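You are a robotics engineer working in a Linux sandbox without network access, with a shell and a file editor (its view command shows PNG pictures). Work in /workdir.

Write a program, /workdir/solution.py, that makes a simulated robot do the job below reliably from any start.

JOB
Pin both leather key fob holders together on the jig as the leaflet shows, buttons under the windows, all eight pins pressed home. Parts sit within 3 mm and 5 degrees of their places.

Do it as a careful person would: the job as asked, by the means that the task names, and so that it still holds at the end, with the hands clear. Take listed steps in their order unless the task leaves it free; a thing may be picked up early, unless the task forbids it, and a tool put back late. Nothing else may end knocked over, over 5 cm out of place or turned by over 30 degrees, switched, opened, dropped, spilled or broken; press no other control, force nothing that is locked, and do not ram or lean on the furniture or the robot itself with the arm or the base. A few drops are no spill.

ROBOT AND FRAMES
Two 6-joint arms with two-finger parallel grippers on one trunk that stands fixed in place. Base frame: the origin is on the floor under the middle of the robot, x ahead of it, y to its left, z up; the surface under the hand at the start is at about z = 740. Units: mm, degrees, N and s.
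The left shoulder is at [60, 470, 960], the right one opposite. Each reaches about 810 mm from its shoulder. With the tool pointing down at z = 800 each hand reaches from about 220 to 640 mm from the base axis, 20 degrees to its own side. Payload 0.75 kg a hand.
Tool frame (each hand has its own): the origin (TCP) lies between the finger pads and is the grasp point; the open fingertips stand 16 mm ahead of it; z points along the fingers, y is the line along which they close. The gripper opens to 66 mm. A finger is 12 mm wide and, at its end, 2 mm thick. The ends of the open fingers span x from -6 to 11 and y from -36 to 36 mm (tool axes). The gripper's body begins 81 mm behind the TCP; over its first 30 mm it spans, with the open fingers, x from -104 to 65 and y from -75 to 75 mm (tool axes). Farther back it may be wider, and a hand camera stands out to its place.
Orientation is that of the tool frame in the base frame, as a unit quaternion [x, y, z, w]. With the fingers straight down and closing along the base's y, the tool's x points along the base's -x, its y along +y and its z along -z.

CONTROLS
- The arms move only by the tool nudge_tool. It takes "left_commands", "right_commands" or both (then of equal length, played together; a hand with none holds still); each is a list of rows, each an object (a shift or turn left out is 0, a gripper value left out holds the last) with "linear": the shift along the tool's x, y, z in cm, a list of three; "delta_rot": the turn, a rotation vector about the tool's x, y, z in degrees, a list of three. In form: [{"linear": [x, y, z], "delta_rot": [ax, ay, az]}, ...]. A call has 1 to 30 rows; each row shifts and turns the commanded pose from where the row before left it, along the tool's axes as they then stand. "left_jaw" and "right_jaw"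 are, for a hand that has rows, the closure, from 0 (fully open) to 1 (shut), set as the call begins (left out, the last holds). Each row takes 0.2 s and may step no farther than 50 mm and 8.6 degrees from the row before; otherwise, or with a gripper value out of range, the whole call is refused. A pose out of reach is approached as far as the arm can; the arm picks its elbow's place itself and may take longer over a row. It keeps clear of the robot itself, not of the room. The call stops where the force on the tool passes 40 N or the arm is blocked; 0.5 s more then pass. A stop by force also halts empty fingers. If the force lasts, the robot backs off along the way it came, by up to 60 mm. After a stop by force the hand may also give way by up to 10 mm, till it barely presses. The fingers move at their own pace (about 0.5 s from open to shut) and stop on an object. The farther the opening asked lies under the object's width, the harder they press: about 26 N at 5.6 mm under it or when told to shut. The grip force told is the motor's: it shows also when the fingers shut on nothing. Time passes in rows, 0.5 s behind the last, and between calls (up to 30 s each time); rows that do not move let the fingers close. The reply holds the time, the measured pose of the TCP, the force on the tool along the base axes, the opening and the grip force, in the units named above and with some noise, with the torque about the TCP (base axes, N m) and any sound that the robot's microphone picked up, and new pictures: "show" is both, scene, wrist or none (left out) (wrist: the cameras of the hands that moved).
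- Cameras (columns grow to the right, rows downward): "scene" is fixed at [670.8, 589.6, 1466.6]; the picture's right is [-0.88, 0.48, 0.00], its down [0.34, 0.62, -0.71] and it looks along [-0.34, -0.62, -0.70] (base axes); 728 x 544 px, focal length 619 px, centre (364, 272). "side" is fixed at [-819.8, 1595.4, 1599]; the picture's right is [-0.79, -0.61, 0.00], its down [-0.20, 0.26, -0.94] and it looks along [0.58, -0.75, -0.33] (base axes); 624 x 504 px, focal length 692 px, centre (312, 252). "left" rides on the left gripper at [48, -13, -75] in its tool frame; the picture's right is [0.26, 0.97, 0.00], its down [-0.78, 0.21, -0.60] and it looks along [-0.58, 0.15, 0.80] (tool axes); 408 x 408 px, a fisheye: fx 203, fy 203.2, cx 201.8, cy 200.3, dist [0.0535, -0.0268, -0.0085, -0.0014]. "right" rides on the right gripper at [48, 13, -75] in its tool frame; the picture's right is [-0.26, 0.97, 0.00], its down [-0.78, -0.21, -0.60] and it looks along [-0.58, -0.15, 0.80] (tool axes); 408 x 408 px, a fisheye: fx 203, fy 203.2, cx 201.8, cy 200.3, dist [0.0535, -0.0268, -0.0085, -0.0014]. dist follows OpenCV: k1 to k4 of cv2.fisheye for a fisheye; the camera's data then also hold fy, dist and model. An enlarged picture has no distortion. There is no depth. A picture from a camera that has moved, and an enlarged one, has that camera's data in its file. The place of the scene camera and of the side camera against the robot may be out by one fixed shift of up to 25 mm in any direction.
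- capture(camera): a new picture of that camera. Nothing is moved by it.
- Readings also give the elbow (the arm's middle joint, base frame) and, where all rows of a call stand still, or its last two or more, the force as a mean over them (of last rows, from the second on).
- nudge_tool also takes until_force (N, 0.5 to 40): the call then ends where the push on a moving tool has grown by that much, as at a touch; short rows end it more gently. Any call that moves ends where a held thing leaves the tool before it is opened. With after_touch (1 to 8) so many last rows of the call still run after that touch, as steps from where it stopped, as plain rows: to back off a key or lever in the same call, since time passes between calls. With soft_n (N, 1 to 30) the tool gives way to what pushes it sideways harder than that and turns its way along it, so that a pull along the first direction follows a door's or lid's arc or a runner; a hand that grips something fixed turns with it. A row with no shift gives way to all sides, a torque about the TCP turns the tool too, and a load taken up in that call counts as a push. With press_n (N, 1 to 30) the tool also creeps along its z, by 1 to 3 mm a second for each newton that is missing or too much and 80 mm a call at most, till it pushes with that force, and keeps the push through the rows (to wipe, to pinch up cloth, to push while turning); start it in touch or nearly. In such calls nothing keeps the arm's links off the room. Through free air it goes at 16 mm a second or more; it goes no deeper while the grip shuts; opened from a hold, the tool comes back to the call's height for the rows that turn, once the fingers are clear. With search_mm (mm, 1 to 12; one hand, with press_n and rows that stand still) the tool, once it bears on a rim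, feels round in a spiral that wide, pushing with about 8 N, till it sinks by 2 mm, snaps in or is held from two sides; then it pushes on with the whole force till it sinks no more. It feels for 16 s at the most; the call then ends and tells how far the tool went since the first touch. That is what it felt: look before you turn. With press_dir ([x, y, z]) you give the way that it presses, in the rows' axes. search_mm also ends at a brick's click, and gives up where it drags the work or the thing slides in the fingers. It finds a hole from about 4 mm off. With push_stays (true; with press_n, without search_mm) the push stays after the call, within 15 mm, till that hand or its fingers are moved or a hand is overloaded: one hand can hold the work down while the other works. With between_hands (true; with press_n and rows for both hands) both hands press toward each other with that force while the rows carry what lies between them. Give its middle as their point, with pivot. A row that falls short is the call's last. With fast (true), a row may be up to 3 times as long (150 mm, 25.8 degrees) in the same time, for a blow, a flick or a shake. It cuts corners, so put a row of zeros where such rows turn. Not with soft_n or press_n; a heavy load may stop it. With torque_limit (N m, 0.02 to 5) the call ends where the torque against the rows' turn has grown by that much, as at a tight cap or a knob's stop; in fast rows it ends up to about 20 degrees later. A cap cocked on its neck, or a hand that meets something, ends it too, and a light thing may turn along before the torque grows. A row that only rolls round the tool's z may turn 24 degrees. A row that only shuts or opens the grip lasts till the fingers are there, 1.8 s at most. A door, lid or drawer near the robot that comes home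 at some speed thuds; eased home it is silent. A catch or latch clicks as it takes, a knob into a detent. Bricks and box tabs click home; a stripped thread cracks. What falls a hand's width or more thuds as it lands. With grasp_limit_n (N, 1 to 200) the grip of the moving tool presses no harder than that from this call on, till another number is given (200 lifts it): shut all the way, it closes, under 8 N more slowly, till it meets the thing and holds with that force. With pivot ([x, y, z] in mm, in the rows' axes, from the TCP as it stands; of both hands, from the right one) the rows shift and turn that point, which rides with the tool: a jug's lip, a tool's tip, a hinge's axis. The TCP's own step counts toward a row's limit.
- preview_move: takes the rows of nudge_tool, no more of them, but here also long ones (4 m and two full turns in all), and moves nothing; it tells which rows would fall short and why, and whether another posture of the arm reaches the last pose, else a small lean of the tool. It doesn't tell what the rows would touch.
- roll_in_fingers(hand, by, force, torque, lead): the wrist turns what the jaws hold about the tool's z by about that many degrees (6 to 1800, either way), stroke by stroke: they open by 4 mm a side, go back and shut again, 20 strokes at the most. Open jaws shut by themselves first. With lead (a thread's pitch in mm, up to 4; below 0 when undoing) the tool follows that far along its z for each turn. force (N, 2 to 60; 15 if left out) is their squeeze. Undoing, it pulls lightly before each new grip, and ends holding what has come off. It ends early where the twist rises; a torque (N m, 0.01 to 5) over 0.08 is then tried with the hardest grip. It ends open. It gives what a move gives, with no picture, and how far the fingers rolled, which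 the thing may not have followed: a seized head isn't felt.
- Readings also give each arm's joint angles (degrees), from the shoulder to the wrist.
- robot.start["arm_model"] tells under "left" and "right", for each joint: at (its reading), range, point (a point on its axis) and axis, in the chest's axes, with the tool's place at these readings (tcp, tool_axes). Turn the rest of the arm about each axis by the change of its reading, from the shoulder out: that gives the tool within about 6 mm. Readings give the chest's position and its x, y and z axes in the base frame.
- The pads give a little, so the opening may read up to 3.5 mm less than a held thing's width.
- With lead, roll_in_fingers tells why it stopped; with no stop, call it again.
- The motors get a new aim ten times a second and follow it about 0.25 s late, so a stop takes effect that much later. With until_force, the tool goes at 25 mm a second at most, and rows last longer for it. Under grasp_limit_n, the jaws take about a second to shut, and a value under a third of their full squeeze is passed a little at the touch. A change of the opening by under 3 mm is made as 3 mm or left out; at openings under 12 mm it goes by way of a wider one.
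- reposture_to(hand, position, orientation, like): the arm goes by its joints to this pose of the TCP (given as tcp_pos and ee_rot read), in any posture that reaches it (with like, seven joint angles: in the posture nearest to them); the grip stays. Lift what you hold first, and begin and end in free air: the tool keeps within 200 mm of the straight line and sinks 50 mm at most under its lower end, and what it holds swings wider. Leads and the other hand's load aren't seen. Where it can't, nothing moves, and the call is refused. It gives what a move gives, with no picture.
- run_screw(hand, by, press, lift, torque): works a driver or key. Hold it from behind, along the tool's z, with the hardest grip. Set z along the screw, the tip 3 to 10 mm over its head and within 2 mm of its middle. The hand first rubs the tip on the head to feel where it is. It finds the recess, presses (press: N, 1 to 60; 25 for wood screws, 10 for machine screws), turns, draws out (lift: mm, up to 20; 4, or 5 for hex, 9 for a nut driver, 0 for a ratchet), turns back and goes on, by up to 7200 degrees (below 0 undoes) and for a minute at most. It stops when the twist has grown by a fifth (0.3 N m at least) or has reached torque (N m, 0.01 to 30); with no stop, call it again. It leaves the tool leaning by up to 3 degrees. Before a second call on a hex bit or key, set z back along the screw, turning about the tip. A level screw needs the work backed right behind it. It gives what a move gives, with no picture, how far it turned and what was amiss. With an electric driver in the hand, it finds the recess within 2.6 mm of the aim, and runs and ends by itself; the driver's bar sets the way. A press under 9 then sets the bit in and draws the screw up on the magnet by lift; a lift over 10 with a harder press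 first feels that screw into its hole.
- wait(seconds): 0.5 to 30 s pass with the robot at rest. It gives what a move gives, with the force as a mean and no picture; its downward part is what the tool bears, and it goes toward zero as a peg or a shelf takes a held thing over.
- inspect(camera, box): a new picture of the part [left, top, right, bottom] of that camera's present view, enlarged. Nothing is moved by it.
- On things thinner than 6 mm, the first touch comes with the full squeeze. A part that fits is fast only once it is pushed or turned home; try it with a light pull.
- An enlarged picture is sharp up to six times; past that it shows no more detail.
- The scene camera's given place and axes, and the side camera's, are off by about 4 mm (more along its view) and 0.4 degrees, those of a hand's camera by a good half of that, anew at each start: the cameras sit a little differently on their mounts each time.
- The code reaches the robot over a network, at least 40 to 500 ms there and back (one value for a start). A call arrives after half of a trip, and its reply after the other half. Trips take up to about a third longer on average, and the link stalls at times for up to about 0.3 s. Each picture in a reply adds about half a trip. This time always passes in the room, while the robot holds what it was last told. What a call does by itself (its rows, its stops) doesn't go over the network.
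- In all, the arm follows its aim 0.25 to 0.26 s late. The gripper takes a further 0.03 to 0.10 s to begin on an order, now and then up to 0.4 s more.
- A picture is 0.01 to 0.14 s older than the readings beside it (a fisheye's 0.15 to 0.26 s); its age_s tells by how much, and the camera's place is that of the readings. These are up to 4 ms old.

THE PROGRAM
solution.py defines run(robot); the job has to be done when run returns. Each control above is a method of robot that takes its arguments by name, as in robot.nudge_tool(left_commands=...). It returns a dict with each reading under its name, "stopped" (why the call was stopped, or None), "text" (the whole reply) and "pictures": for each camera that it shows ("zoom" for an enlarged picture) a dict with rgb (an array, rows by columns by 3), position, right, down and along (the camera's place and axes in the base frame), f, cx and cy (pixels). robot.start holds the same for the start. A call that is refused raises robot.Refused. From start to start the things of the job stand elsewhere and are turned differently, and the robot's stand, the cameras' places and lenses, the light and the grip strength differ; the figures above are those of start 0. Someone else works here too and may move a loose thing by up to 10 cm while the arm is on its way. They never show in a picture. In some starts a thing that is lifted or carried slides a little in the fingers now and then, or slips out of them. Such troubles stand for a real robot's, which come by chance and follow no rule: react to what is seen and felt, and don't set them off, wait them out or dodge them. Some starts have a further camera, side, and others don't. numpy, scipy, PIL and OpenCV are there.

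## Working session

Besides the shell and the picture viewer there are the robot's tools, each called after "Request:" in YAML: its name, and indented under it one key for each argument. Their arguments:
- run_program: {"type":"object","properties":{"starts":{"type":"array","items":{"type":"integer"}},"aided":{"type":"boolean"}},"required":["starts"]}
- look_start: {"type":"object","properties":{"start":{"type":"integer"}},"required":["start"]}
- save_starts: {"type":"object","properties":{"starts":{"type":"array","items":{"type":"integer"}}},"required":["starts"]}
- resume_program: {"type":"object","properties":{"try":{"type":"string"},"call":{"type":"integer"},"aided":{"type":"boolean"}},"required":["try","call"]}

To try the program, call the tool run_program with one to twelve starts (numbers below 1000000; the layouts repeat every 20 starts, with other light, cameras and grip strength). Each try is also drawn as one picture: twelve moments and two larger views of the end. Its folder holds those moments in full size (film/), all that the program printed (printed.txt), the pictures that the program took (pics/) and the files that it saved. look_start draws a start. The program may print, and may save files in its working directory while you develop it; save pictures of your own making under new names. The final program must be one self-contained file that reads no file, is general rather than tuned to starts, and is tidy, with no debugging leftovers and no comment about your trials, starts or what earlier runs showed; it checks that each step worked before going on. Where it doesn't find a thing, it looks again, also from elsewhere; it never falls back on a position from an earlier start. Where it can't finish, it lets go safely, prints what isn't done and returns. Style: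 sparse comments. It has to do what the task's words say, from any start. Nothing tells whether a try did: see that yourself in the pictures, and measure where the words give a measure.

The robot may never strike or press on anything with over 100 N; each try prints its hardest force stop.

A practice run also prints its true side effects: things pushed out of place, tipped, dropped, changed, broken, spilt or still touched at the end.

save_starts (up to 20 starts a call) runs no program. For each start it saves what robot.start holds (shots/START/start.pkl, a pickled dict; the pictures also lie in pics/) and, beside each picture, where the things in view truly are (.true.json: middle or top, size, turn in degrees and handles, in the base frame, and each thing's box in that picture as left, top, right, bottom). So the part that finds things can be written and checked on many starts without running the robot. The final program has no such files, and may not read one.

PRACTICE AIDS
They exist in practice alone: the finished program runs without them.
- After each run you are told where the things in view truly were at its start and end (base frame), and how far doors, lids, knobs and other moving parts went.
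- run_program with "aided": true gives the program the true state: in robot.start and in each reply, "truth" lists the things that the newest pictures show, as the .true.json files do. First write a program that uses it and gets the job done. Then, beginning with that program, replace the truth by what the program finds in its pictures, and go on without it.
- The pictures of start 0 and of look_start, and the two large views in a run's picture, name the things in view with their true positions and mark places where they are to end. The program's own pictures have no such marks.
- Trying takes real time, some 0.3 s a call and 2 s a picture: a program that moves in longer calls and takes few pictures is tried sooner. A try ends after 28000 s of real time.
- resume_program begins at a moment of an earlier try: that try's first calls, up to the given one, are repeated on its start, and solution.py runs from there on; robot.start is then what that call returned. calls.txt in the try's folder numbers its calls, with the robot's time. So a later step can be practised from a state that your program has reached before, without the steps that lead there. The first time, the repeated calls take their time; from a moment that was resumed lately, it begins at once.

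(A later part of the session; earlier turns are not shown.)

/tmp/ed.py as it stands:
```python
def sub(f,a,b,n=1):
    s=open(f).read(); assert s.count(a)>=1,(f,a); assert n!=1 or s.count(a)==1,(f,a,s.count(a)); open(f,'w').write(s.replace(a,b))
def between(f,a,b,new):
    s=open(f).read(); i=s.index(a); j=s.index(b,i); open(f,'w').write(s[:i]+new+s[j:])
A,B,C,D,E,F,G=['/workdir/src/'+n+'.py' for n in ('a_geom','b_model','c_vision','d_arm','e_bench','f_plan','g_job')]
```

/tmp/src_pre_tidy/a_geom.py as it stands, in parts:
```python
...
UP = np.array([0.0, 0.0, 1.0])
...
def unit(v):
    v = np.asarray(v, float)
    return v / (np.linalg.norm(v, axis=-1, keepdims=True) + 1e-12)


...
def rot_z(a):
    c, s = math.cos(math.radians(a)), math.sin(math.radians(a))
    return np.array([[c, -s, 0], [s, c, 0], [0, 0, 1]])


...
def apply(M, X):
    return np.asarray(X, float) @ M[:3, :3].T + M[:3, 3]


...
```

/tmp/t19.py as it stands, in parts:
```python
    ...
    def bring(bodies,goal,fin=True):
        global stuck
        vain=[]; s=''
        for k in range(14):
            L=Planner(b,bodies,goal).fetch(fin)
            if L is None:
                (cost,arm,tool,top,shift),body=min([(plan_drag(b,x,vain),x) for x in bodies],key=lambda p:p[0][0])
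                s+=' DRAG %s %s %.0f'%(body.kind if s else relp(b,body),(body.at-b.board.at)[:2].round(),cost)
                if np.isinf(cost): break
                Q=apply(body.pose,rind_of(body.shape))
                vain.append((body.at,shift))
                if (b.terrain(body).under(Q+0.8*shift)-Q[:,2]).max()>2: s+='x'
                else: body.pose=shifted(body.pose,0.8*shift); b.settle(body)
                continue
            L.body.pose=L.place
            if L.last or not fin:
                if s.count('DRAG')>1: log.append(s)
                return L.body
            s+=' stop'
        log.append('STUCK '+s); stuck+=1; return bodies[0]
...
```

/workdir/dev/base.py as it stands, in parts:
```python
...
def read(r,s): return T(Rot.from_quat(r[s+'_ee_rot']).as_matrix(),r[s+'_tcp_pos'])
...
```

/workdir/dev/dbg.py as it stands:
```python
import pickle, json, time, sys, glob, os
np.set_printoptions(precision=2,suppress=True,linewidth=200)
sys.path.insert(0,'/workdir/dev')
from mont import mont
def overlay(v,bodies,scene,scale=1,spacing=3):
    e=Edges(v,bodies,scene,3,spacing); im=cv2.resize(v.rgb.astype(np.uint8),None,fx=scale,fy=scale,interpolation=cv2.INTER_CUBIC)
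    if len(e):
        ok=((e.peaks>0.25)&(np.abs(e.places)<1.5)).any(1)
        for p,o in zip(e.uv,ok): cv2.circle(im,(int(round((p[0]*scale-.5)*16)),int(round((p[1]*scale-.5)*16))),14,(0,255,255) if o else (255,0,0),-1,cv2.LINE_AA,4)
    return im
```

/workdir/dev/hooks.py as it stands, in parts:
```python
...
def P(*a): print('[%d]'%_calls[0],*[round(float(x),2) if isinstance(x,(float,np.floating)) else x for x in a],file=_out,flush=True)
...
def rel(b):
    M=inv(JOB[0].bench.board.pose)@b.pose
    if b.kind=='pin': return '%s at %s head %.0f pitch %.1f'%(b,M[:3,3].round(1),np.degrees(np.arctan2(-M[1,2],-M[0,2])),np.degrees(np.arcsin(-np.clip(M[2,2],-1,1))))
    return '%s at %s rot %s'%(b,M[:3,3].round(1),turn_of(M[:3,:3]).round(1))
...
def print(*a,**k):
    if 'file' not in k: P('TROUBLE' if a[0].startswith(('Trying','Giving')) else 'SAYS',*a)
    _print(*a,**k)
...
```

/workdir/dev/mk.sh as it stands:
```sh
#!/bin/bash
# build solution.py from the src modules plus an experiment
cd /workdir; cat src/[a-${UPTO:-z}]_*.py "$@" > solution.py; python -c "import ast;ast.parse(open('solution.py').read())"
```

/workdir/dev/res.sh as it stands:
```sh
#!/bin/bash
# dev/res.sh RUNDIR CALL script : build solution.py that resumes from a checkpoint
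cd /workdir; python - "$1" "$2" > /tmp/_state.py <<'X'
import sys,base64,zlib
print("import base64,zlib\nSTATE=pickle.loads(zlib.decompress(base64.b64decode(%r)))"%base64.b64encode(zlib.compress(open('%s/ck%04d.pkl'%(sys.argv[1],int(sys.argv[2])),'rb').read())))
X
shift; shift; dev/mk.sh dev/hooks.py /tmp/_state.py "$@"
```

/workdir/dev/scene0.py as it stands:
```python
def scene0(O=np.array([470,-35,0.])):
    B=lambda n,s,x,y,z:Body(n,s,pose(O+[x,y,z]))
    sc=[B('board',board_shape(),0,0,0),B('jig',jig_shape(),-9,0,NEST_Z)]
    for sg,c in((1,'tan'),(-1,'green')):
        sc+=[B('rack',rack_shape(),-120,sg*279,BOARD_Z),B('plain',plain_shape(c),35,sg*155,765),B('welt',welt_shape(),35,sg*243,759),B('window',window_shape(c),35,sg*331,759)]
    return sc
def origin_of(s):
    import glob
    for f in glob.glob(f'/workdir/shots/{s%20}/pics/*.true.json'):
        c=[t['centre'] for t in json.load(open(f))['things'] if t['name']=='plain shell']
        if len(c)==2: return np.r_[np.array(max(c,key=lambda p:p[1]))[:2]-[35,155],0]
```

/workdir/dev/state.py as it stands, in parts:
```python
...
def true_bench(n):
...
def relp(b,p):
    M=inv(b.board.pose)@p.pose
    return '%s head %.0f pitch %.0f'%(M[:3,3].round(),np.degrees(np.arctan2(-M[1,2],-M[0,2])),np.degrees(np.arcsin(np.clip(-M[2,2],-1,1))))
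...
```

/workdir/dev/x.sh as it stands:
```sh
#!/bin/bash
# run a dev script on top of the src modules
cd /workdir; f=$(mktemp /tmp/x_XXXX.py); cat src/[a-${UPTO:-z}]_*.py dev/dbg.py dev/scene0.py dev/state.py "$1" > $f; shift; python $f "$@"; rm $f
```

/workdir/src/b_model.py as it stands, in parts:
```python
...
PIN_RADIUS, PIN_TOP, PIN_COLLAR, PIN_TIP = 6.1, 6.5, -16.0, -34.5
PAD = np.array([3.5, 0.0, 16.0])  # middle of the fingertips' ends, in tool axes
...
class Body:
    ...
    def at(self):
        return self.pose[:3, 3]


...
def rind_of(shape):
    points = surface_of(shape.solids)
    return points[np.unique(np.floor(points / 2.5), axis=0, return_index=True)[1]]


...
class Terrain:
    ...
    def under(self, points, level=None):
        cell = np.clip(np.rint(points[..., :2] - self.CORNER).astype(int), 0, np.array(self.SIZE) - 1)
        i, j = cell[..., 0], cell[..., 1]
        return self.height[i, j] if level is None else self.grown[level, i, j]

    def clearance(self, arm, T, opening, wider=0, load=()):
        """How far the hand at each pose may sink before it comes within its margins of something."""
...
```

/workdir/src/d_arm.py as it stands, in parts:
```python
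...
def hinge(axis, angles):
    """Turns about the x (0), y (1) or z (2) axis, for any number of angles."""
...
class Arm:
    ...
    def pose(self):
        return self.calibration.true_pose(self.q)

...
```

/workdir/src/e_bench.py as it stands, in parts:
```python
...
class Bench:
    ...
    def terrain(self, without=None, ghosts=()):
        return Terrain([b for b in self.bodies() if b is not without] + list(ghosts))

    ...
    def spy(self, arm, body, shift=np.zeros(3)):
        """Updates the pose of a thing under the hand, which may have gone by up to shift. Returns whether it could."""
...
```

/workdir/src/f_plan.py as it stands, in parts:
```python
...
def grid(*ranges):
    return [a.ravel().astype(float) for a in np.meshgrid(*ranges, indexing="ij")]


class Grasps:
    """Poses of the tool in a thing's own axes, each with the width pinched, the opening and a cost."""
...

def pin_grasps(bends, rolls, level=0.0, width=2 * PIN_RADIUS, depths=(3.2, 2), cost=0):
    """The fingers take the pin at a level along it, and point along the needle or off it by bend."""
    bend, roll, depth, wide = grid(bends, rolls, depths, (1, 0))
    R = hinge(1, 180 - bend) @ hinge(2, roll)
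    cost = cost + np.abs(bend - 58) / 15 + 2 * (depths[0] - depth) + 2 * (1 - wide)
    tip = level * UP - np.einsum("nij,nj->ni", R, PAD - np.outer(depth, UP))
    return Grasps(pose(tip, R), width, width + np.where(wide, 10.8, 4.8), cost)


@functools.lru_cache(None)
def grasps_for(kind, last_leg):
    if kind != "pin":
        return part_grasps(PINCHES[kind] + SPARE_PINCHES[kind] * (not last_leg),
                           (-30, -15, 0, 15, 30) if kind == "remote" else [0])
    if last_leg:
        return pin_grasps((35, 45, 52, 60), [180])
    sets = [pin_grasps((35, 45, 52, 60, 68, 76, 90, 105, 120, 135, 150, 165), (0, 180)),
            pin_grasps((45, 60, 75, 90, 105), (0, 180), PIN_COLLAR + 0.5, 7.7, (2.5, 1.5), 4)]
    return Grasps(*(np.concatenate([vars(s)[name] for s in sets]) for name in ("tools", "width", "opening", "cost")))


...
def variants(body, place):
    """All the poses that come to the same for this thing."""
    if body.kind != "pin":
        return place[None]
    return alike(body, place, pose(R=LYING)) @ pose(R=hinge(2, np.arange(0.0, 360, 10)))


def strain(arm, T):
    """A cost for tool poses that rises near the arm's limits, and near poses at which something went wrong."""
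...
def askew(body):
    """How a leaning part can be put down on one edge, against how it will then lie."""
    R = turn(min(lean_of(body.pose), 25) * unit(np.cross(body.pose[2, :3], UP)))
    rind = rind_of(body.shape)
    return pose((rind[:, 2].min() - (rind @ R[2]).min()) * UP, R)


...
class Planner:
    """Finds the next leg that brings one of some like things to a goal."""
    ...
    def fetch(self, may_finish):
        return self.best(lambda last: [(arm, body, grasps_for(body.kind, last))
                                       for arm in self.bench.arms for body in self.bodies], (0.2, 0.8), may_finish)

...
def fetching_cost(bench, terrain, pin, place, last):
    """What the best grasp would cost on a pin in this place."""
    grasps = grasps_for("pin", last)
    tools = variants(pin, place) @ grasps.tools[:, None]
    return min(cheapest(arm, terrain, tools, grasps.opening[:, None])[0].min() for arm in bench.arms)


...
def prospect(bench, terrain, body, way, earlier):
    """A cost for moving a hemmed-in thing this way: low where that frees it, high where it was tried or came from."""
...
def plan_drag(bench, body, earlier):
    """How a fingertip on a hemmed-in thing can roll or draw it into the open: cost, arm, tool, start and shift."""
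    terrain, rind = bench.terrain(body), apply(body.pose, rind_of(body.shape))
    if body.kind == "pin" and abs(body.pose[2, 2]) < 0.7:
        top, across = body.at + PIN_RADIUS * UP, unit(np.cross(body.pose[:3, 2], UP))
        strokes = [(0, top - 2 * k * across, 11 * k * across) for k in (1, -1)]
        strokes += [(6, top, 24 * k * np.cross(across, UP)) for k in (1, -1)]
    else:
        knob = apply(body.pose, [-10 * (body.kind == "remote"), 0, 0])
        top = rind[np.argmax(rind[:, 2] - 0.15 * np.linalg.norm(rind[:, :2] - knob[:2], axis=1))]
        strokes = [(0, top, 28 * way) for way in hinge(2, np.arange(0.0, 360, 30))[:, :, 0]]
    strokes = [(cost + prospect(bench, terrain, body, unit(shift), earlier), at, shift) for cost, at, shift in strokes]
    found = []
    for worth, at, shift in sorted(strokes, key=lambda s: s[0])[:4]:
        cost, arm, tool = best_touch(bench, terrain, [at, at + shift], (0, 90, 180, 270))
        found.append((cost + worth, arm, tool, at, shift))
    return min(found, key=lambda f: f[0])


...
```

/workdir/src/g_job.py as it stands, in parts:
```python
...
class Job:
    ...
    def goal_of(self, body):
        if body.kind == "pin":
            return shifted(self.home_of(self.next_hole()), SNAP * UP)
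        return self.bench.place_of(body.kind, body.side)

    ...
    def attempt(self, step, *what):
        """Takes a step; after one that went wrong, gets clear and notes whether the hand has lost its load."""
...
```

```bash
cd /workdir && grep -v "reg \|sink\|push \|sharp\|jaws\| DRAG " runs/046_start46/dbg.txt | cut -c1-170 | head -170
```

```text
[808] WAY (0, -1)
[814]     spy [ 0.12 -0.18 -0.14 -0.12  0.01  1.1 ] ['0.76/133'] o001_spy.jpg
[820]       truth stitching pin [ 594. -381.  746.] yaw -3.0 tilt 90
[820]       trim 2.5 [ 0.74 -0.5   0.9 ]
[821]       trim 2.5 [ 0.64 -0.4   0.8 ]
[822]       truth stitching pin [ 593. -381.  746.] yaw 177.0 tilt 90
[822]       trim 2.5 [-0.37  3.8   0.77]
[823]       truth stitching pin [ 593. -381.  745.] yaw -161.0 tilt 87
[823]       trim 2.5 [-1.37  6.82  0.92]
[824]       truth stitching pin [ 592. -381.  746.] yaw 179.0 tilt 90
[824]       trim 2.5 [-0.14 -1.64  1.09]
[825]       trim 2.5 [-1.43 -0.6  -1.02]
[826]       trim 2.5 [-0.83 -0.86 -1.03]
[827]       trim 2.5 [ 0.15 -0.42 -0.92]
[832]     spy [-1.79 -0.09 -0.06  0.14 -0.    1.56] ['0.74/107', '0.74/106', '0.74/107', '0.15/20', '0.16/21', '0.10/12', '0.09/8'] o002_spy.jpg
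[832] DRAGGED ['brass pin at [ 122.2 -331.9  745.9] head -91 pitch 0.1'] right head 45 tilt 10 camz 0.2 yz 0.0
[832] TROUBLE Trying again: the brass pin did not budge.
[834] WAY (0, 1)
[840]     spy [-0.15  0.33 -0.11  0.05 -0.    0.29] ['0.71/134'] o003_spy.jpg
[846]       trim 2.5 [-0.63  0.36  0.02]
[847]       trim 2.5 [-0.53  0.36  0.02]
[848]       trim 2.5 [ 1.2  -3.88  0.32]
[849]       trim 2.5 [ 1.29 -7.78  0.22]
[850]       truth stitching pin [ 595. -375.  755.] yaw 73.0 tilt 118
[850]       trim 2.5 [ 1.62 -1.31  0.3 ]
[851]       truth stitching pin [ 590. -371.  758.] yaw 95.0 tilt 133
[851]       trim 2.5 [-0.84  1.36 -2.71]
[852]       truth stitching pin [ 589. -383.  746.] yaw 169.0 tilt 90
[852]       trim 2.5 [-1.26 -1.06 -3.66]
[853]       trim 2.5 [-0.15 -0.15 -2.86]
[858]     spy [-0.5  -2.23 -0.14  0.21  0.01 -9.66] ['0.75/107', '0.80/115', '0.39/55', '0.35/48', '0.14/18', '0.11/14', '0.08/10'] o004_spy.jpg
[858] DRAGGED ['brass pin at [ 121.6 -333.8  746.1] head -101 pitch -0.0'] right head -42 tilt 10 camz 0.2 yz -0.0
[858] WAY (-1, 0)
[863]     spy [ 0.79 -0.24 -0.03 -0.17  0.03 -0.57] ['0.66/119'] o005_spy.jpg
[868]       truth stitching pin [ 590. -382.  747.] yaw 144.0 tilt 92
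[868]       trim 2.5 [ 0.51 -0.38  0.02]
[869]       truth stitching pin [ 590. -382.  746.] yaw 167.0 tilt 90
[869]       trim 2.5 [ 0.05 -0.49 -0.09]
[870]       trim 2.5 [-0.35 -1.01  0.1 ]
[871]       trim 2.5 [ 0.31 -1.29 -0.36]
[872]       trim 2.5 [ 0.67 -2.16  0.25]
[877]     spy [-0.31  0.56 -0.02 -0.19  0.04  0.12] ['0.69/110', '0.68/106', '0.46/66', '0.52/15'] o006_spy.jpg
[877] DRAGGED ['brass pin at [ 122.  -333.4  746.1] head -101 pitch 0.4'] right head 16 tilt 9 camz 0.0 yz 0.2
[877] TROUBLE Trying again: the brass pin did not budge.
[879] WAY (1, 0)
[884]     spy [-0.26 -0.09 -0.13  0.11 -0.02  0.48] ['0.73/141'] o007_spy.jpg
[890]       trim 2.5 [-1.8   0.76 -1.03]
[891]       trim 2.5 [-1.19  0.54 -0.23]
[892]       truth stitching pin [ 592. -383.  746.] yaw -10.0 tilt 90
[892]       trim 2.5 [0.27 0.46 0.1 ]
[893]       truth stitching pin [ 594. -383.  746.] yaw -11.0 tilt 90
[893]       trim 2.5 [0.82 0.33 0.23]
[894]       trim 2.5 [ 0.64  0.21 -0.36]
[899]     spy [ 5.66 -1.16 -0.11  0.33 -0.06 -0.07] ['0.67/112', '0.68/113', '0.71/118', '0.73/122'] o008_spy.jpg
[899] DRAGGED ['brass pin at [ 127.4 -334.7  746.1] head -101 pitch -0.0'] right head -45 tilt 20 camz 0.3 yz -0.0
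[899] WAY (1, 0)
[903]     spy [ 0.29  0.16 -0.06  0.03 -0.01 -0.29] ['0.66/115'] o009_spy.jpg
[908]       trim 2.5 [-1.22 -0.25 -0.23]
[909]       truth stitching pin [ 596. -383.  746.] yaw -11.0 tilt 90
[909]       trim 2.5 [ 0.57 -0.35  0.02]
[910]       trim 2.5 [-0.18 -0.07 -0.26]
[911]       truth stitching pin [ 599. -384.  746.] yaw -11.0 tilt 90
[911]       trim 2.5 [-0.48 -0.21  0.22]
[912]       truth stitching pin [ 601. -384.  746.] yaw -11.0 tilt 90
[912]       trim 2.5 [-0.76 -0.24  0.11]
[917]     spy [ 5.84 -1.05 -0.46  0.07 -0.02  0.17] ['0.63/85', '0.64/87', '0.64/88', '0.63/85', '0.68/92'] o010_spy.jpg
[917] DRAGGED ['brass pin at [ 133.6 -335.5  746.1] head -101 pitch -0.0'] right head -13 tilt 11 camz 0.2 yz -0.0
[917] WAY (1, 0)
[921]     spy [ 0.29 -0.16 -0.19  0.2  -0.04 -0.04] ['0.74/139'] o011_spy.jpg
[926]       trim 2.5 [ 0.63 -1.16 -0.2 ]
[927]       trim 2.5 [ 0.43 -1.08 -0.21]
[928]       truth stitching pin [ 603. -385.  746.] yaw -11.0 tilt 90
[928]       trim 2.5 [-0.95 -0.79  0.05]
[929]       truth stitching pin [ 606. -385.  746.] yaw -11.0 tilt 90
[929]       trim 2.5 [ 0.64 -0.99  0.38]
[930]       truth stitching pin [ 608. -385.  746.] yaw -10.0 tilt 90
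[930]       trim 2.5 [ 1.7  -1.16  0.21]
[935]     spy [ 6.06 -1.02 -0.08  0.25 -0.05 -0.24] ['0.71/111', '0.71/111', '0.71/110', '0.72/113'] o012_spy.jpg
[935] DRAGGED ['brass pin at [ 139.9 -336.7  746.1] head -101 pitch -0.0'] right head -46 tilt 30 camz 0.5 yz 0.0
[935] WAY (0, 1)
[939]     spy [ 0.2   0.33 -0.3   0.13 -0.03 -0.07] ['0.75/139'] o013_spy.jpg
[945]       trim 2.5 [ 0.43 -0.99  0.31]
[946]       trim 2.5 [ 0.43 -0.99  0.41]
[947]       trim 2.5 [ 0.73 -5.1   0.44]
[948]       truth stitching pin [ 609. -385.  746.] yaw -86.0 tilt 90
[948]       trim 2.5 [ 1.99 -8.6   0.63]
[949]       truth stitching pin [ 609. -383.  746.] yaw -180.0 tilt 91
[949]       trim 2.5 [ 2.55 -8.92  0.31]
[950]       truth stitching pin [ 609. -380.  746.] yaw -173.0 tilt 91
[950]       trim 2.5 [ 1.25 -9.48  0.31]
[951]       truth stitching pin [ 597. -374.  746.] yaw -22.0 tilt 90
[951]       trim 2.5 [-1.1   1.45 -2.94]
[952]       trim 2.5 [-1.04 -1.12 -3.38]
[957]     spy [ -7.88   9.86   0.03  -0.03   0.03 -10.58] ['0.03/4', '0.08/7', '0.38/28', '0.22/17', '0.14/11', '0.08/8', '0.11/11', '0.85/50'] o014_spy.jpg
[957] DRAGGED ['brass pin at [ 132.2 -326.5  746.1] head -112 pitch -0.0'] right head -30 tilt 20 camz 0.3 yz 0.0
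[957] WAY (0, -1)
[961]     spy [ 0.28 -0.03 -0.06  0.06 -0.02 -0.35] ['0.66/122'] o015_spy.jpg
[967]       trim 2.5 [-0.4   0.02  0.16]
[968]       trim 2.5 [-0.3   0.02  0.26]
[969]       trim 2.5 [-1.28  2.65  0.21]
[970]       truth stitching pin [ 597. -376.  744.] yaw -20.0 tilt 79
[970]       trim 2.5 [0.22 2.36 0.73]
[971]       trim 2.5 [-1.54  2.5  -0.18]
[972]       truth stitching pin [ 597. -376.  745.] yaw -20.0 tilt 85
[972]       trim 2.5 [-2.42 -0.25 -3.62]
[973]       trim 2.5 [-2.26 -0.65 -4.29]
[974]       trim 2.5 [-2.55 -0.84 -4.3 ]
[979]     spy [-0.   -0.21  0.01 -0.04  0.01  0.42] ['0.67/87', '0.66/87', '0.66/86', '0.15/21', '0.16/22', '0.08/9', '0.06/6'] o016_spy.jpg
[979] DRAGGED ['brass pin at [ 132.5 -326.8  746. ] head -112 pitch -0.0'] right head -49 tilt 19 camz 0.3 yz 0.0
[979] TROUBLE Trying again: the brass pin did not budge.
[981] WAY (-1, 0)
[987]     spy [ 0.12 -0.13 -0.22  0.33 -0.13  0.45] ['0.67/124'] o017_spy.jpg
[993]       trim 2.5 [ 0.97 -0.47  0.84]
[994]       trim 2.5 [ 0.67 -0.26  0.93]
[995]       trim 2.5 [-0.23 -0.07  1.26]
[996]       truth stitching pin [ 594. -373.  746.] yaw -22.0 tilt 90
[996]       trim 2.5 [-0.01 -0.01  1.02]
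[997]       truth stitching pin [ 592. -373.  746.] yaw -21.0 tilt 90
[997]       trim 2.5 [-0.48  0.2   0.3 ]
[1002]     spy [-5.17  2.23 -0.03  0.02 -0.02  1.03] ['0.70/127', '0.69/126', '0.70/127', '0.69/127'] o018_spy.jpg
[1002] DRAGGED ['brass pin at [ 127.4 -324.7  746.1] head -110 pitch -0.0'] right head 76 tilt 30 camz 0.5 yz -0.0
[1002] WAY (-1, 0)
[1006]     spy [-0.04  0.07 -0.02 -0.01  0.    0.07] ['0.62/115', '0.63/116'] o019_spy.jpg
[1012]       trim 2.5 [ 1.04 -0.48  0.84]
[1013]       trim 2.5 [ 0.79 -0.37  0.73]
[1014]       truth stitching pin [ 592. -372.  746.] yaw -19.0 tilt 90
[1014]       trim 2.5 [ 0.44 -0.53  1.  ]
[1015]       truth stitching pin [ 591. -372.  746.] yaw -15.0 tilt 90
[1015]       trim 2.5 [ 0.24 -0.9   0.85]
[1016]       truth stitching pin [ 589. -372.  746.] yaw 169.0 tilt 90
[1016]       trim 2.5 [-0.37 -0.91  0.31]
[1021]     spy [-5.88  1.54 -0.04 -0.01  0.01  9.84] ['0.68/116', '0.69/118', '0.68/116', '0.69/118'] o020_spy.jpg
[1021] DRAGGED ['brass pin at [ 121.5 -323.1  746.1] head -100 pitch -0.0'] right head 62 tilt 40 camz 0.6 yz -0.0
[1021] SAYS Not done: 8 of the eight pins are not pressed home.
[1021] friction [-0.51 -0.34  0.13  0.01  0.07  0.01 -0.44  0.05  1.    0.12  0.09 -0.07]
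[1021] friction [-0.3   0.4   0.04  0.    0.11 -0.05  0.09  0.82 -0.66 -0.05 -0.1  -0.2 ]
[1021] END cpu 13.05 t 1759.1
```

```bash
cd /workdir && python - <<'X'
exec(open('/tmp/ed.py').read())
sub(F,"""        strokes = [(0, top - 2 * k * across, 11 * k * across) for k in (1, -1)]
        strokes += [(6, top, 24 * k * np.cross(across, UP)) for k in (1, -1)]
""","""        strokes = [(top - 2 * k * across, 11 * k * across) for k in (1, -1)]
""")
sub(F,"strokes = [(0, top, 28 * way) for","strokes = [(top, 28 * way) for")
sub(F,"""    strokes = [(cost + prospect(bench, terrain, body, unit(shift), earlier), at, shift) for cost, at, shift in strokes]
""","""    strokes = [(prospect(bench, terrain, body, unit(shift), earlier), at, shift) for at, shift in strokes]
""")
X
sed -i 's/if (b.terrain(body).under(Q+0.8\*shift)-Q\[:,2\]).max()>2: s+=.x./k_=0.5 if body.kind=="pin" else 0.8\n                if (b.terrain(body).under(Q+k_*shift)-Q[:,2]).max()>2: s+="x"/; s/shifted(body.pose,0.8\*shift)/shifted(body.pose,k_*shift)/' /tmp/t19.py
(timeout 560 dev/x.sh /tmp/t19.py 1 40 > /tmp/o1.txt 2>&1 &) ; timeout 560 dev/x.sh /tmp/t19.py 2 40 > /tmp/o2.txt 2>&1; sleep 5; grep -c "stuck 0" /tmp/o1.txt /tmp/o2.txt; grep -v "stuck 0" /tmp/o1.txt /tmp/o2.txt | cut -c1-420
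```

```text
/tmp/o1.txt:37
/tmp/o2.txt:38
/tmp/o1.txt:14 [520. -85.] stuck 2 12s
/tmp/o1.txt:      STUCK  DRAG [ 56.  53. 758.] head 87 pitch -0 [56. 53.] inf
/tmp/o1.txt:      STUCK  DRAG [ 56.  53. 758.] head 87 pitch -0 [56. 53.] inf
/tmp/o1.txt:       DRAG [-177.   77.  746.] head -76 pitch -0 [-177.   77.] 8 DRAG pin [-182.   75.] 3 stop
/tmp/o1.txt:17 [520. -35.] stuck 2 19s
/tmp/o1.txt:      STUCK  DRAG [ 69.  34. 758.] head 124 pitch -0 [69. 34.] 76 DRAG pin [74. 37.] 77 DRAG pin [79. 40.] 78 DRAG pin [83. 43.] 78 DRAG pin [88. 46.] 80 DRAG pin [92. 49.] 80 DRAG pin [97. 52.] 83 DRAG pin [102.  55.] 84 DRAG pin [106.  58.] 89 DRAG pin [111.  61.] 93 DRAG pin [115.  64.] 100 DRAG pin [120.  67.] inf
/tmp/o1.txt:      STUCK  DRAG [120.  67. 746.] head 124 pitch -0 [120.  67.] inf
/tmp/o1.txt:13 [570. -35.] stuck 1 10s
/tmp/o1.txt:      STUCK  DRAG [103.  36. 761.] head -180 pitch -90 [103.  36.] inf
/tmp/o2.txt:13 [570. -35.] stuck 1 9s
/tmp/o2.txt:      STUCK  DRAG [ 93.  54. 761.] head -180 pitch -90 [93. 54.] inf
/tmp/o2.txt:16 [520. -35.] stuck 2 19s
/tmp/o2.txt:      STUCK  DRAG [ 73.  48. 758.] head -100 pitch -0 [73. 48.] 81 DRAG pin [78. 47.] 77 DRAG pin [73. 48.] 96 DRAG pin [78. 47.] 83 DRAG pin [83. 46.] 86 DRAG pin [89. 45.] 91 DRAG pin [94. 44.] 96 DRAG pin [100.  43.] 127 DRAG pin [94. 44.] 112 DRAG pin [100.  43.] 143 DRAG pin [94. 44.] 115 DRAG pin [89. 45.] 106 DRAG pin [83. 46.] 99 DRAG pin [78. 47.] 93
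/tmp/o2.txt:      STUCK  DRAG [ 73.  48. 758.] head -100 pitch -0 [73. 48.] inf
/tmp/o2.txt:       DRAG [ 133. -155.  746.] head -77 pitch -0 [ 133. -155.] 73 DRAG pin [ 128. -156.] 80 DRAG pin [ 123. -158.] 91 DRAG pin [ 128. -156.] 91 DRAG pin [ 133. -155.] 93 DRAG pin [ 139. -154.] 79 DRAG pin [ 144. -152.] 85 stop
```

```bash
cd /workdir && cat > /tmp/t21.py <<'X'
import time
for n in range(20):
    b=true_bench(n)
    for x in b.loose:
        if x.kind not in ('pin','remote'): continue
        d=min(math.dist(x.at[:2],a.chain.shoulder[:2]) for a in b.arms)
        if d>640:
            s=''
            if x.kind=='pin':
                M=x.pose; ter=b.terrain(x)
                for yaw in range(0,360,15):
                    x.pose=pose(M[:3,3],rot_z(yaw)@M[:3,:3])
                    Q=apply(x.pose,rind_of(x.shape))
                    if (ter.under(Q)-Q[:,2]).max()>1.5: s+='-'; continue
                    c=fetching_cost(b,ter,x,x.pose,False); s+='X' if np.isinf(c) else '.'
                x.pose=M
            print(n,b.board.at[:2],x.kind,(x.at-b.board.at).round(),'d %.0f'%d,s,flush=True)
X
dev/x.sh /tmp/t21.py
```

```text
0 [470. -35.] pin [ 62.  48. 758.] d 657 ........XXXX--------XXX.
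2 [520. -35.] remote [ 95. -55. 761.] d 673 
5 [470. -35.] remote [107.  10. 761.] d 682 
6 [470. -35.] remote [114.  50. 761.] d 694 
11 [470. -35.] remote [125.   6. 757.] d 693 
11 [470. -35.] remote [ 99.  79. 761.] d 664 
13 [570. -35.] pin [148. 280. 746.] d 695 .XX.X..XXXX--XXX.X.XXXX.
13 [570. -35.] pin [ 89. -60. 758.] d 707 XXXXXX.X..XXXXX.XXXXXXX.
14 [520. -85.] pin [111. 230. 758.] d 657 ....................---.
14 [520. -85.] pin [115. -88. 758.] d 647 ........................
16 [520. -35.] remote [ 98. -42. 761.] d 683 
17 [520. -35.] remote [106.  40. 761.] d 733 
18 [470. -35.] remote [107.  62. 761.] d 681 
18 [470. -35.] remote [111. -63. 761.] d 640 
```

```bash
cd /workdir && python - <<'X'
exec(open('/tmp/ed.py').read())
between(F,"def pin_grasps(","@functools.lru_cache(None)\ndef grasps_for",'''def pin_grasps(bends, rolls, level=0.0, width=2 * PIN_RADIUS, depths=(3.2, 2), cost=0, skews=(0,)):
    """The fingers take the pin at a level along it, point off the needle by bend, and close across it or askew."""
    bend, roll, depth, wide, skew = grid(bends, rolls, depths, (1, 0), skews)
    R = hinge(0, skew) @ hinge(1, 180 - bend) @ hinge(2, roll)
    cost = cost + np.abs(bend - 58) / 15 + 2 * (depths[0] - depth) + 2 * (1 - wide) + np.abs(skew) / 4
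    tip = level * UP - np.einsum("nij,nj->ni", R, PAD - np.outer(depth, UP))
    return Grasps(pose(tip, R), width, width + np.where(wide, 10.8, 4.8), cost)


''')
sub(F,"""7.7, (2.5, 1.5), 4)]
""","""7.7, (2.5, 1.5), 4),
            pin_grasps((35, 45, 60, 80, 105, 120, 135), (0, 180), 0, 14.7, [2], 6, (-40, -22, 22, 40))]
""")
X
dev/x.sh /tmp/t21.py | grep pin
(timeout 500 dev/x.sh /tmp/t19.py 1 40 > /tmp/o1.txt 2>&1 &) ; timeout 500 dev/x.sh /tmp/t19.py 2 40 > /tmp/o2.txt 2>&1; sleep 5; grep -c "stuck 0" /tmp/o1.txt /tmp/o2.txt; grep -v "stuck 0" /tmp/o1.txt /tmp/o2.txt | cut -c1-420
```

```text
0 [470. -35.] pin [ 62.  48. 758.] d 657 ........XXXX--------XXX.
13 [570. -35.] pin [148. 280. 746.] d 695 .XX.X..XXXX--XXX.X.XXXX.
13 [570. -35.] pin [ 89. -60. 758.] d 707 XXXXXX.X..XXXXX.XXXXXXX.
14 [520. -85.] pin [111. 230. 758.] d 657 ....................---.
14 [520. -85.] pin [115. -88. 758.] d 647 ........................
/tmp/o1.txt:33
/tmp/o2.txt:34
/tmp/o1.txt:14 [520. -85.] stuck 2 13s
/tmp/o1.txt:      STUCK  DRAG [ 56.  53. 758.] head 87 pitch -0 [56. 53.] inf
/tmp/o1.txt:      STUCK  DRAG [ 56.  53. 758.] head 87 pitch -0 [56. 53.] inf
/tmp/o1.txt:17 [520. -35.] stuck 2 21s
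/tmp/o1.txt:      STUCK  DRAG [ 69.  34. 758.] head 124 pitch -0 [69. 34.] 76 DRAG pin [74. 37.] 77 DRAG pin [79. 40.] 78 DRAG pin [83. 43.] 78 DRAG pin [88. 46.] 80 DRAG pin [92. 49.] 80 DRAG pin [97. 52.] 65 DRAG pin [102.  55.] 66 DRAG pin [106.  58.] 65 DRAG pin [111.  61.] 66 DRAG pin [115.  64.] 73 DRAG pin [120.  67.] inf
/tmp/o1.txt:      STUCK  DRAG [120.  67. 746.] head 124 pitch -0 [120.  67.] inf
/tmp/o1.txt:13 [570. -35.] stuck 1 9s
/tmp/o1.txt:      STUCK  DRAG [103.  36. 761.] head -180 pitch -90 [103.  36.] inf
/tmp/o2.txt:13 [570. -35.] stuck 1 12s
/tmp/o2.txt:      STUCK  DRAG [ 93.  54. 761.] head -180 pitch -90 [93. 54.] inf
/tmp/o2.txt:16 [520. -35.] stuck 2 24s
/tmp/o2.txt:      STUCK  DRAG [ 73.  48. 758.] head -100 pitch -0 [73. 48.] 81 DRAG pin [78. 47.] 77 DRAG pin [73. 48.] 96 DRAG pin [78. 47.] 83 DRAG pin [83. 46.] 86 DRAG pin [89. 45.] 91 DRAG pin [94. 44.] 96 DRAG pin [100.  43.] 127 DRAG pin [94. 44.] 112 DRAG pin [100.  43.] 143 DRAG pin [94. 44.] 115 DRAG pin [89. 45.] 106 DRAG pin [83. 46.] 99 DRAG pin [78. 47.] 93
/tmp/o2.txt:      STUCK  DRAG [ 73.  48. 758.] head -100 pitch -0 [73. 48.] inf
```

```bash
cd /workdir && cat > /tmp/t22.py <<'X'
b=true_bench(13)
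print([a.chain.lengths for a in b.arms],[a.chain.shoulder for a in b.arms], b.leaflet.at-b.board.at)
for x in b.pins:
    d=min(math.dist(x.at[:2],a.chain.shoulder[:2]) for a in b.arms)
    if d<680: continue
    arm=min(b.arms,key=lambda a:math.dist(x.at[:2],a.chain.shoulder[:2])); M=x.pose; ter=b.terrain(x); g=grasps_for('pin',False)
    print(relp(b,x),arm.side,'radial',np.degrees(np.arctan2(*(x.at-arm.chain.shoulder)[1::-1])).round())
    for yaw in range(0,360,30):
        x.pose=pose(M[:3,3],rot_z(yaw)@M[:3,:3]); T=variants(x,x.pose)@g.tools[:,None]
        s=strain(arm,T); out=[]
        for name,m in (('square',g.width!=14.7),('skew',g.width==14.7)):
            i,j=np.nonzero(np.isfinite(s)&m[:,None])
            if not len(i): out.append(name+' none in reach'); continue
            c=ter.clearance(arm,T[i,j],g.opening[i]); k=c.argmax(); z=T[i[k],j[k],:3,2]
            out.append('%s n=%d best clear %.1f head %.0f tilt %.0f sway %.2f'%(name,len(i),c[k],np.degrees(np.arctan2(z[1],z[0])),np.degrees(np.arccos(-z[2])),T[i[k],j[k],2,1]))
        print(yaw,relp(b,x)[-22:],out)
    x.pose=M
X
dev/x.sh /tmp/t22.py
```

```text
[[np.float64(305.8117231238855), np.float64(300.03183164457727), 199.78653608289022], [np.float64(305.90725718753396), np.float64(299.97416555430243), 199.72228218203398]] [array([ 60. , 469.9, 959.9]), array([  60. , -470.1,  959.9])] [ 171.45 -102.05  742.  ]
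[148. 280. 746.] head 5 pitch -0 left radial -19.0
0  746.] head 5 pitch -0 ['square n=232 best clear 0.7 head 5 tilt 38 sway -0.00', 'skew n=228 best clear -0.6 head -31 tilt 35 sway -0.16']
30 746.] head 35 pitch -0 ['square n=276 best clear -1.5 head 4 tilt 36 sway -0.34', 'skew n=246 best clear -0.4 head -16 tilt 37 sway -0.13']
60 746.] head 65 pitch -0 ['square n=254 best clear -5.6 head -48 tilt 42 sway 0.64', 'skew n=174 best clear -2.3 head -12 tilt 37 sway -0.38']
90 746.] head 95 pitch -0 ['square n=182 best clear -0.1 head -23 tilt 33 sway -0.50', 'skew n=190 best clear -1.1 head -17 tilt 32 sway 0.26']
120 46.] head 125 pitch -0 ['square n=152 best clear -1.5 head -24 tilt 36 sway 0.34', 'skew n=150 best clear -0.4 head -4 tilt 37 sway 0.13']
150 46.] head 155 pitch -0 ['square n=174 best clear -13.2 head -25 tilt 45 sway 0.00', 'skew n=78 best clear -0.5 head 6 tilt 39 sway -0.13']
180 6.] head -175 pitch -0 ['square n=132 best clear -0.2 head -12 tilt 31 sway -0.17', 'skew n=128 best clear -0.6 head -31 tilt 35 sway -0.16']
210 6.] head -145 pitch -0 ['square n=152 best clear -1.5 head 4 tilt 36 sway -0.34', 'skew n=184 best clear -0.4 head -16 tilt 37 sway -0.13']
240 6.] head -115 pitch -0 ['square n=222 best clear 0.8 head -25 tilt 30 sway -0.50', 'skew n=216 best clear -2.3 head -38 tilt 37 sway 0.38']
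270 46.] head -85 pitch -0 ['square n=268 best clear -0.1 head -23 tilt 33 sway -0.50', 'skew n=224 best clear -1.9 head -34 tilt 37 sway -0.13']
300 46.] head -55 pitch -0 ['square n=256 best clear -0.3 head -24 tilt 36 sway -0.34', 'skew n=220 best clear -0.4 head -4 tilt 37 sway 0.13']
330 46.] head -25 pitch -0 ['square n=222 best clear -0.9 head -25 tilt 38 sway -0.00', 'skew n=190 best clear -0.5 head 6 tilt 39 sway -0.13']
[ 89. -60. 758.] head -173 pitch -0 right radial 32.0
0 8.] head -173 pitch -0 ['square n=130 best clear -1.5 head 38 tilt 36 sway 0.34', 'skew n=114 best clear -2.1 head 53 tilt 41 sway 0.32']
30 8.] head -143 pitch -0 ['square n=168 best clear -1.7 head 47 tilt 46 sway 0.17', 'skew n=56 best clear -1.3 head 18 tilt 35 sway -0.26']
60 8.] head -113 pitch -0 ['square n=150 best clear -2.5 head 57 tilt 46 sway -0.17', 'skew n=146 best clear -0.5 head 36 tilt 39 sway 0.13']
90 58.] head -83 pitch -0 ['square n=182 best clear -0.1 head 35 tilt 33 sway 0.50', 'skew n=172 best clear -2.5 head 47 tilt 37 sway 0.59']
120 58.] head -53 pitch -0 ['square n=218 best clear 0.2 head 37 tilt 40 sway 0.64', 'skew n=170 best clear -2.3 head 24 tilt 37 sway 0.38']
150 58.] head -23 pitch -0 ['square n=254 best clear -0.7 head 44 tilt 42 sway 0.64', 'skew n=238 best clear -0.4 head 28 tilt 37 sway -0.13']
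180  758.] head 7 pitch -0 ['square n=204 best clear -0.7 head 20 tilt 39 sway 0.17', 'skew n=204 best clear -2.1 head 53 tilt 41 sway 0.32']
210 758.] head 37 pitch -0 ['square n=188 best clear -0.7 head 50 tilt 39 sway -0.17', 'skew n=156 best clear -1.3 head 18 tilt 35 sway -0.26']
240 758.] head 67 pitch -0 ['square n=244 best clear -0.7 head 54 tilt 39 sway -0.17', 'skew n=204 best clear -0.5 head 36 tilt 39 sway 0.13']
270 758.] head 97 pitch -0 ['square n=232 best clear -2.5 head 46 tilt 37 sway -0.50', 'skew n=214 best clear -2.5 head 47 tilt 37 sway 0.59']
300 58.] head 127 pitch -0 ['square n=188 best clear -2.5 head 58 tilt 42 sway 0.64', 'skew n=198 best clear -2.3 head 50 tilt 37 sway 0.38']
330 58.] head 157 pitch -0 ['square n=138 best clear -1.7 head 39 tilt 33 sway -0.50', 'skew n=178 best clear -0.4 head 28 tilt 37 sway 0.13']
```

```bash
cd /workdir && python - <<'X'
exec(open('/tmp/ed.py').read())
sub(F,"""            pin_grasps((35, 45, 60, 80, 105, 120, 135), (0, 180), 0, 14.7, [2], 6, (-40, -22, 22, 40))]""",
"""            pin_grasps((35, 45, 54, 63, 117, 126, 135), (0, 180), depths=[0.3], cost=7, skews=(-40, -22, 0, 22, 40))]""")
sub(F,"""    return Grasps(pose(tip, R), width, width + np.where(wide, 10.8, 4.8), cost)
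""","""    width = width + np.abs(skew) / 14
    return Grasps(pose(tip, R), width, width + np.where(wide, 10.8, 4.8), cost)
""")
X
dev/x.sh /tmp/t21.py | grep pin
(timeout 480 dev/x.sh /tmp/t19.py 1 40 > /tmp/o1.txt 2>&1 &) ; timeout 480 dev/x.sh /tmp/t19.py 2 40 > /tmp/o2.txt 2>&1; sleep 5; grep -c "stuck 0" /tmp/o1.txt /tmp/o2.txt; grep -v "stuck 0" /tmp/o1.txt /tmp/o2.txt | cut -c1-420
```

```text
0 [470. -35.] pin [ 62.  48. 758.] d 657 ............--------....
13 [570. -35.] pin [148. 280. 746.] d 695 ....X......--....X......
13 [570. -35.] pin [ 89. -60. 758.] d 707 .......X..........XXXX..
14 [520. -85.] pin [111. 230. 758.] d 657 ....................---.
14 [520. -85.] pin [115. -88. 758.] d 647 ........................
/tmp/o1.txt:35
/tmp/o2.txt:33
/tmp/o1.txt:14 [520. -85.] stuck 2 14s
/tmp/o1.txt:      STUCK  DRAG [ 56.  53. 758.] head 87 pitch -0 [56. 53.] inf
/tmp/o1.txt:      STUCK  DRAG [ 56.  53. 758.] head 87 pitch -0 [56. 53.] inf
/tmp/o1.txt:13 [570. -35.] stuck 1 9s
/tmp/o1.txt:      STUCK  DRAG [103.  36. 761.] head -180 pitch -90 [103.  36.] inf
/tmp/o2.txt:13 [570. -35.] stuck 1 10s
/tmp/o2.txt:      STUCK  DRAG [ 93.  54. 761.] head -180 pitch -90 [93. 54.] inf
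/tmp/o2.txt:16 [520. -35.] stuck 2 25s
/tmp/o2.txt:      STUCK  DRAG [ 73.  48. 758.] head -100 pitch -0 [73. 48.] 81 DRAG pin [78. 47.] 77 DRAG pin [73. 48.] 96 DRAG pin [78. 47.] 83 DRAG pin [83. 46.] 86 DRAG pin [89. 45.] 91 DRAG pin [94. 44.] 96 DRAG pin [100.  43.] 127 DRAG pin [94. 44.] 112 DRAG pin [100.  43.] 143 DRAG pin [94. 44.] 115 DRAG pin [89. 45.] 106 DRAG pin [83. 46.] 99 DRAG pin [78. 47.] 93
/tmp/o2.txt:      STUCK  DRAG [ 73.  48. 758.] head -100 pitch -0 [73. 48.] inf
```

```bash
cd /workdir && cat > dev/e_skew.py <<'X'
def _work(self):
    b=self.bench; old=grasps_for
    sets=[((35,45),-40),((54,63),40),((117,126),22),((135,),-40),((63,),0),((45,),-22),((117,),40),((35,),0)]
    for pin,(bends,skew) in zip([p for p in b.pins if abs(p.pose[2,2])<0.1]*2,sets):
        if pin not in b.loose: continue
        mine=pin_grasps(bends,(0,180),depths=[0.3],cost=7,skews=[skew])
        globals()['grasps_for']=lambda kind,l:old(kind,l) if l else mine
        P('SET',bends,skew)
        if Planner(b,[pin],self.goal_of(pin)).fetch(False) is None: continue
        self.attempt(self.bring,[pin],False)
        if self.active.held: self.attempt(self.bring,[pin],False)
        if pin in b.loose: P('SPY',b.spy(self.active,pin),rel(pin))
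        self.lost_at=None
Job.work=_work
Job.finish=lambda self:None
X
dev/res.sh runs/042_start31 202 dev/e_skew.py
```

```text
(no output)
```

Request:
resume_program:
  try: "042_start31"
  call: 202
  aided: true

```text
start 31: the program ran to its end; ended at 481 s after 145 calls; force stops 0; side effects: none; picture: runs/047_start31/film.png
truly, at the start (base frame, mm): plain shell middle [505.0, 120.0, 763.0], turned 0.0 degrees; car remote middle [595.0, -29.0, 757.0], turned -75.0 degrees; ring welt middle [488.0, 208.0, 761.0], turned 0.0 degrees; window shell middle [505.0, 296.0, 765.0], turned 0.0 degrees; plain shell middle [505.0, -190.0, 763.0], turned 0.0 degrees; car remote middle [569.0, 44.0, 761.0], turned 21.0 degrees; ring welt middle [489.0, -278.0, 761.0], turned 0.0 degrees; window shell middle [505.0, -366.0, 765.0], turned 0.0 degrees; stitching pin middle [326.0, 348.0, 752.0], turned 74.0 degrees; stitching pin middle [588.0, 301.0, 752.0], turned -28.0 degrees; stitching pin middle [447.0, 348.0, 752.0], turned 98.0 degrees; stitching pin middle [390.0, 331.0, 758.0], turned 26.0 degrees; stitching pin middle [426.0, -212.0, 758.0], turned 12.0 degrees; stitching pin middle [619.0, -306.0, 746.0], turned -152.0 degrees; stitching pin middle [384.0, -299.0, 758.0], turned -13.0 degrees; stitching pin middle [323.0, -157.0, 758.0], turned 2.0 degrees
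truly, at the end (base frame, mm): plain shell middle [460.0, 22.0, 783.0], turned 0.0 degrees; car remote middle [595.0, -29.0, 757.0], turned -76.0 degrees; ring welt middle [488.0, 208.0, 761.0], turned 0.0 degrees; window shell middle [505.0, 296.0, 765.0], turned 0.0 degrees; plain shell middle [460.0, -91.0, 783.0], turned 0.0 degrees; car remote middle [569.0, 44.0, 761.0], turned 21.0 degrees; ring welt middle [489.0, -278.0, 761.0], turned 0.0 degrees; window shell middle [505.0, -366.0, 765.0], turned 0.0 degrees; stitching pin middle [326.0, 349.0, 752.0], turned 74.0 degrees; stitching pin middle [588.0, 301.0, 752.0], turned -49.0 degrees; stitching pin middle [447.0, 348.0, 752.0], turned 96.0 degrees; stitching pin middle [390.0, 331.0, 758.0], turned 26.0 degrees; stitching pin middle [340.0, -46.0, 758.0], turned -158.0 degrees; stitching pin middle [348.0, -87.0, 758.0], turned -129.0 degrees; stitching pin middle [394.0, -296.0, 758.0], turned 33.0 degrees; stitching pin middle [351.0, -196.0, 758.0], turned 17.0 degrees
Trying again: the fingers missed the brass pin.
Trying again: the fingers missed the brass pin.
Trying again: the brass pin is no longer where it was.
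Trying again: the fingers missed the brass pin.
Not done: the brown welt is not on the jig; the tan window shell is not on the jig; the brown welt is not on the jig; the green window shell is not on the jig; the black remote is not on the jig; the blue remote is not on the jig; 8 of the eight pins are not pressed home.
```

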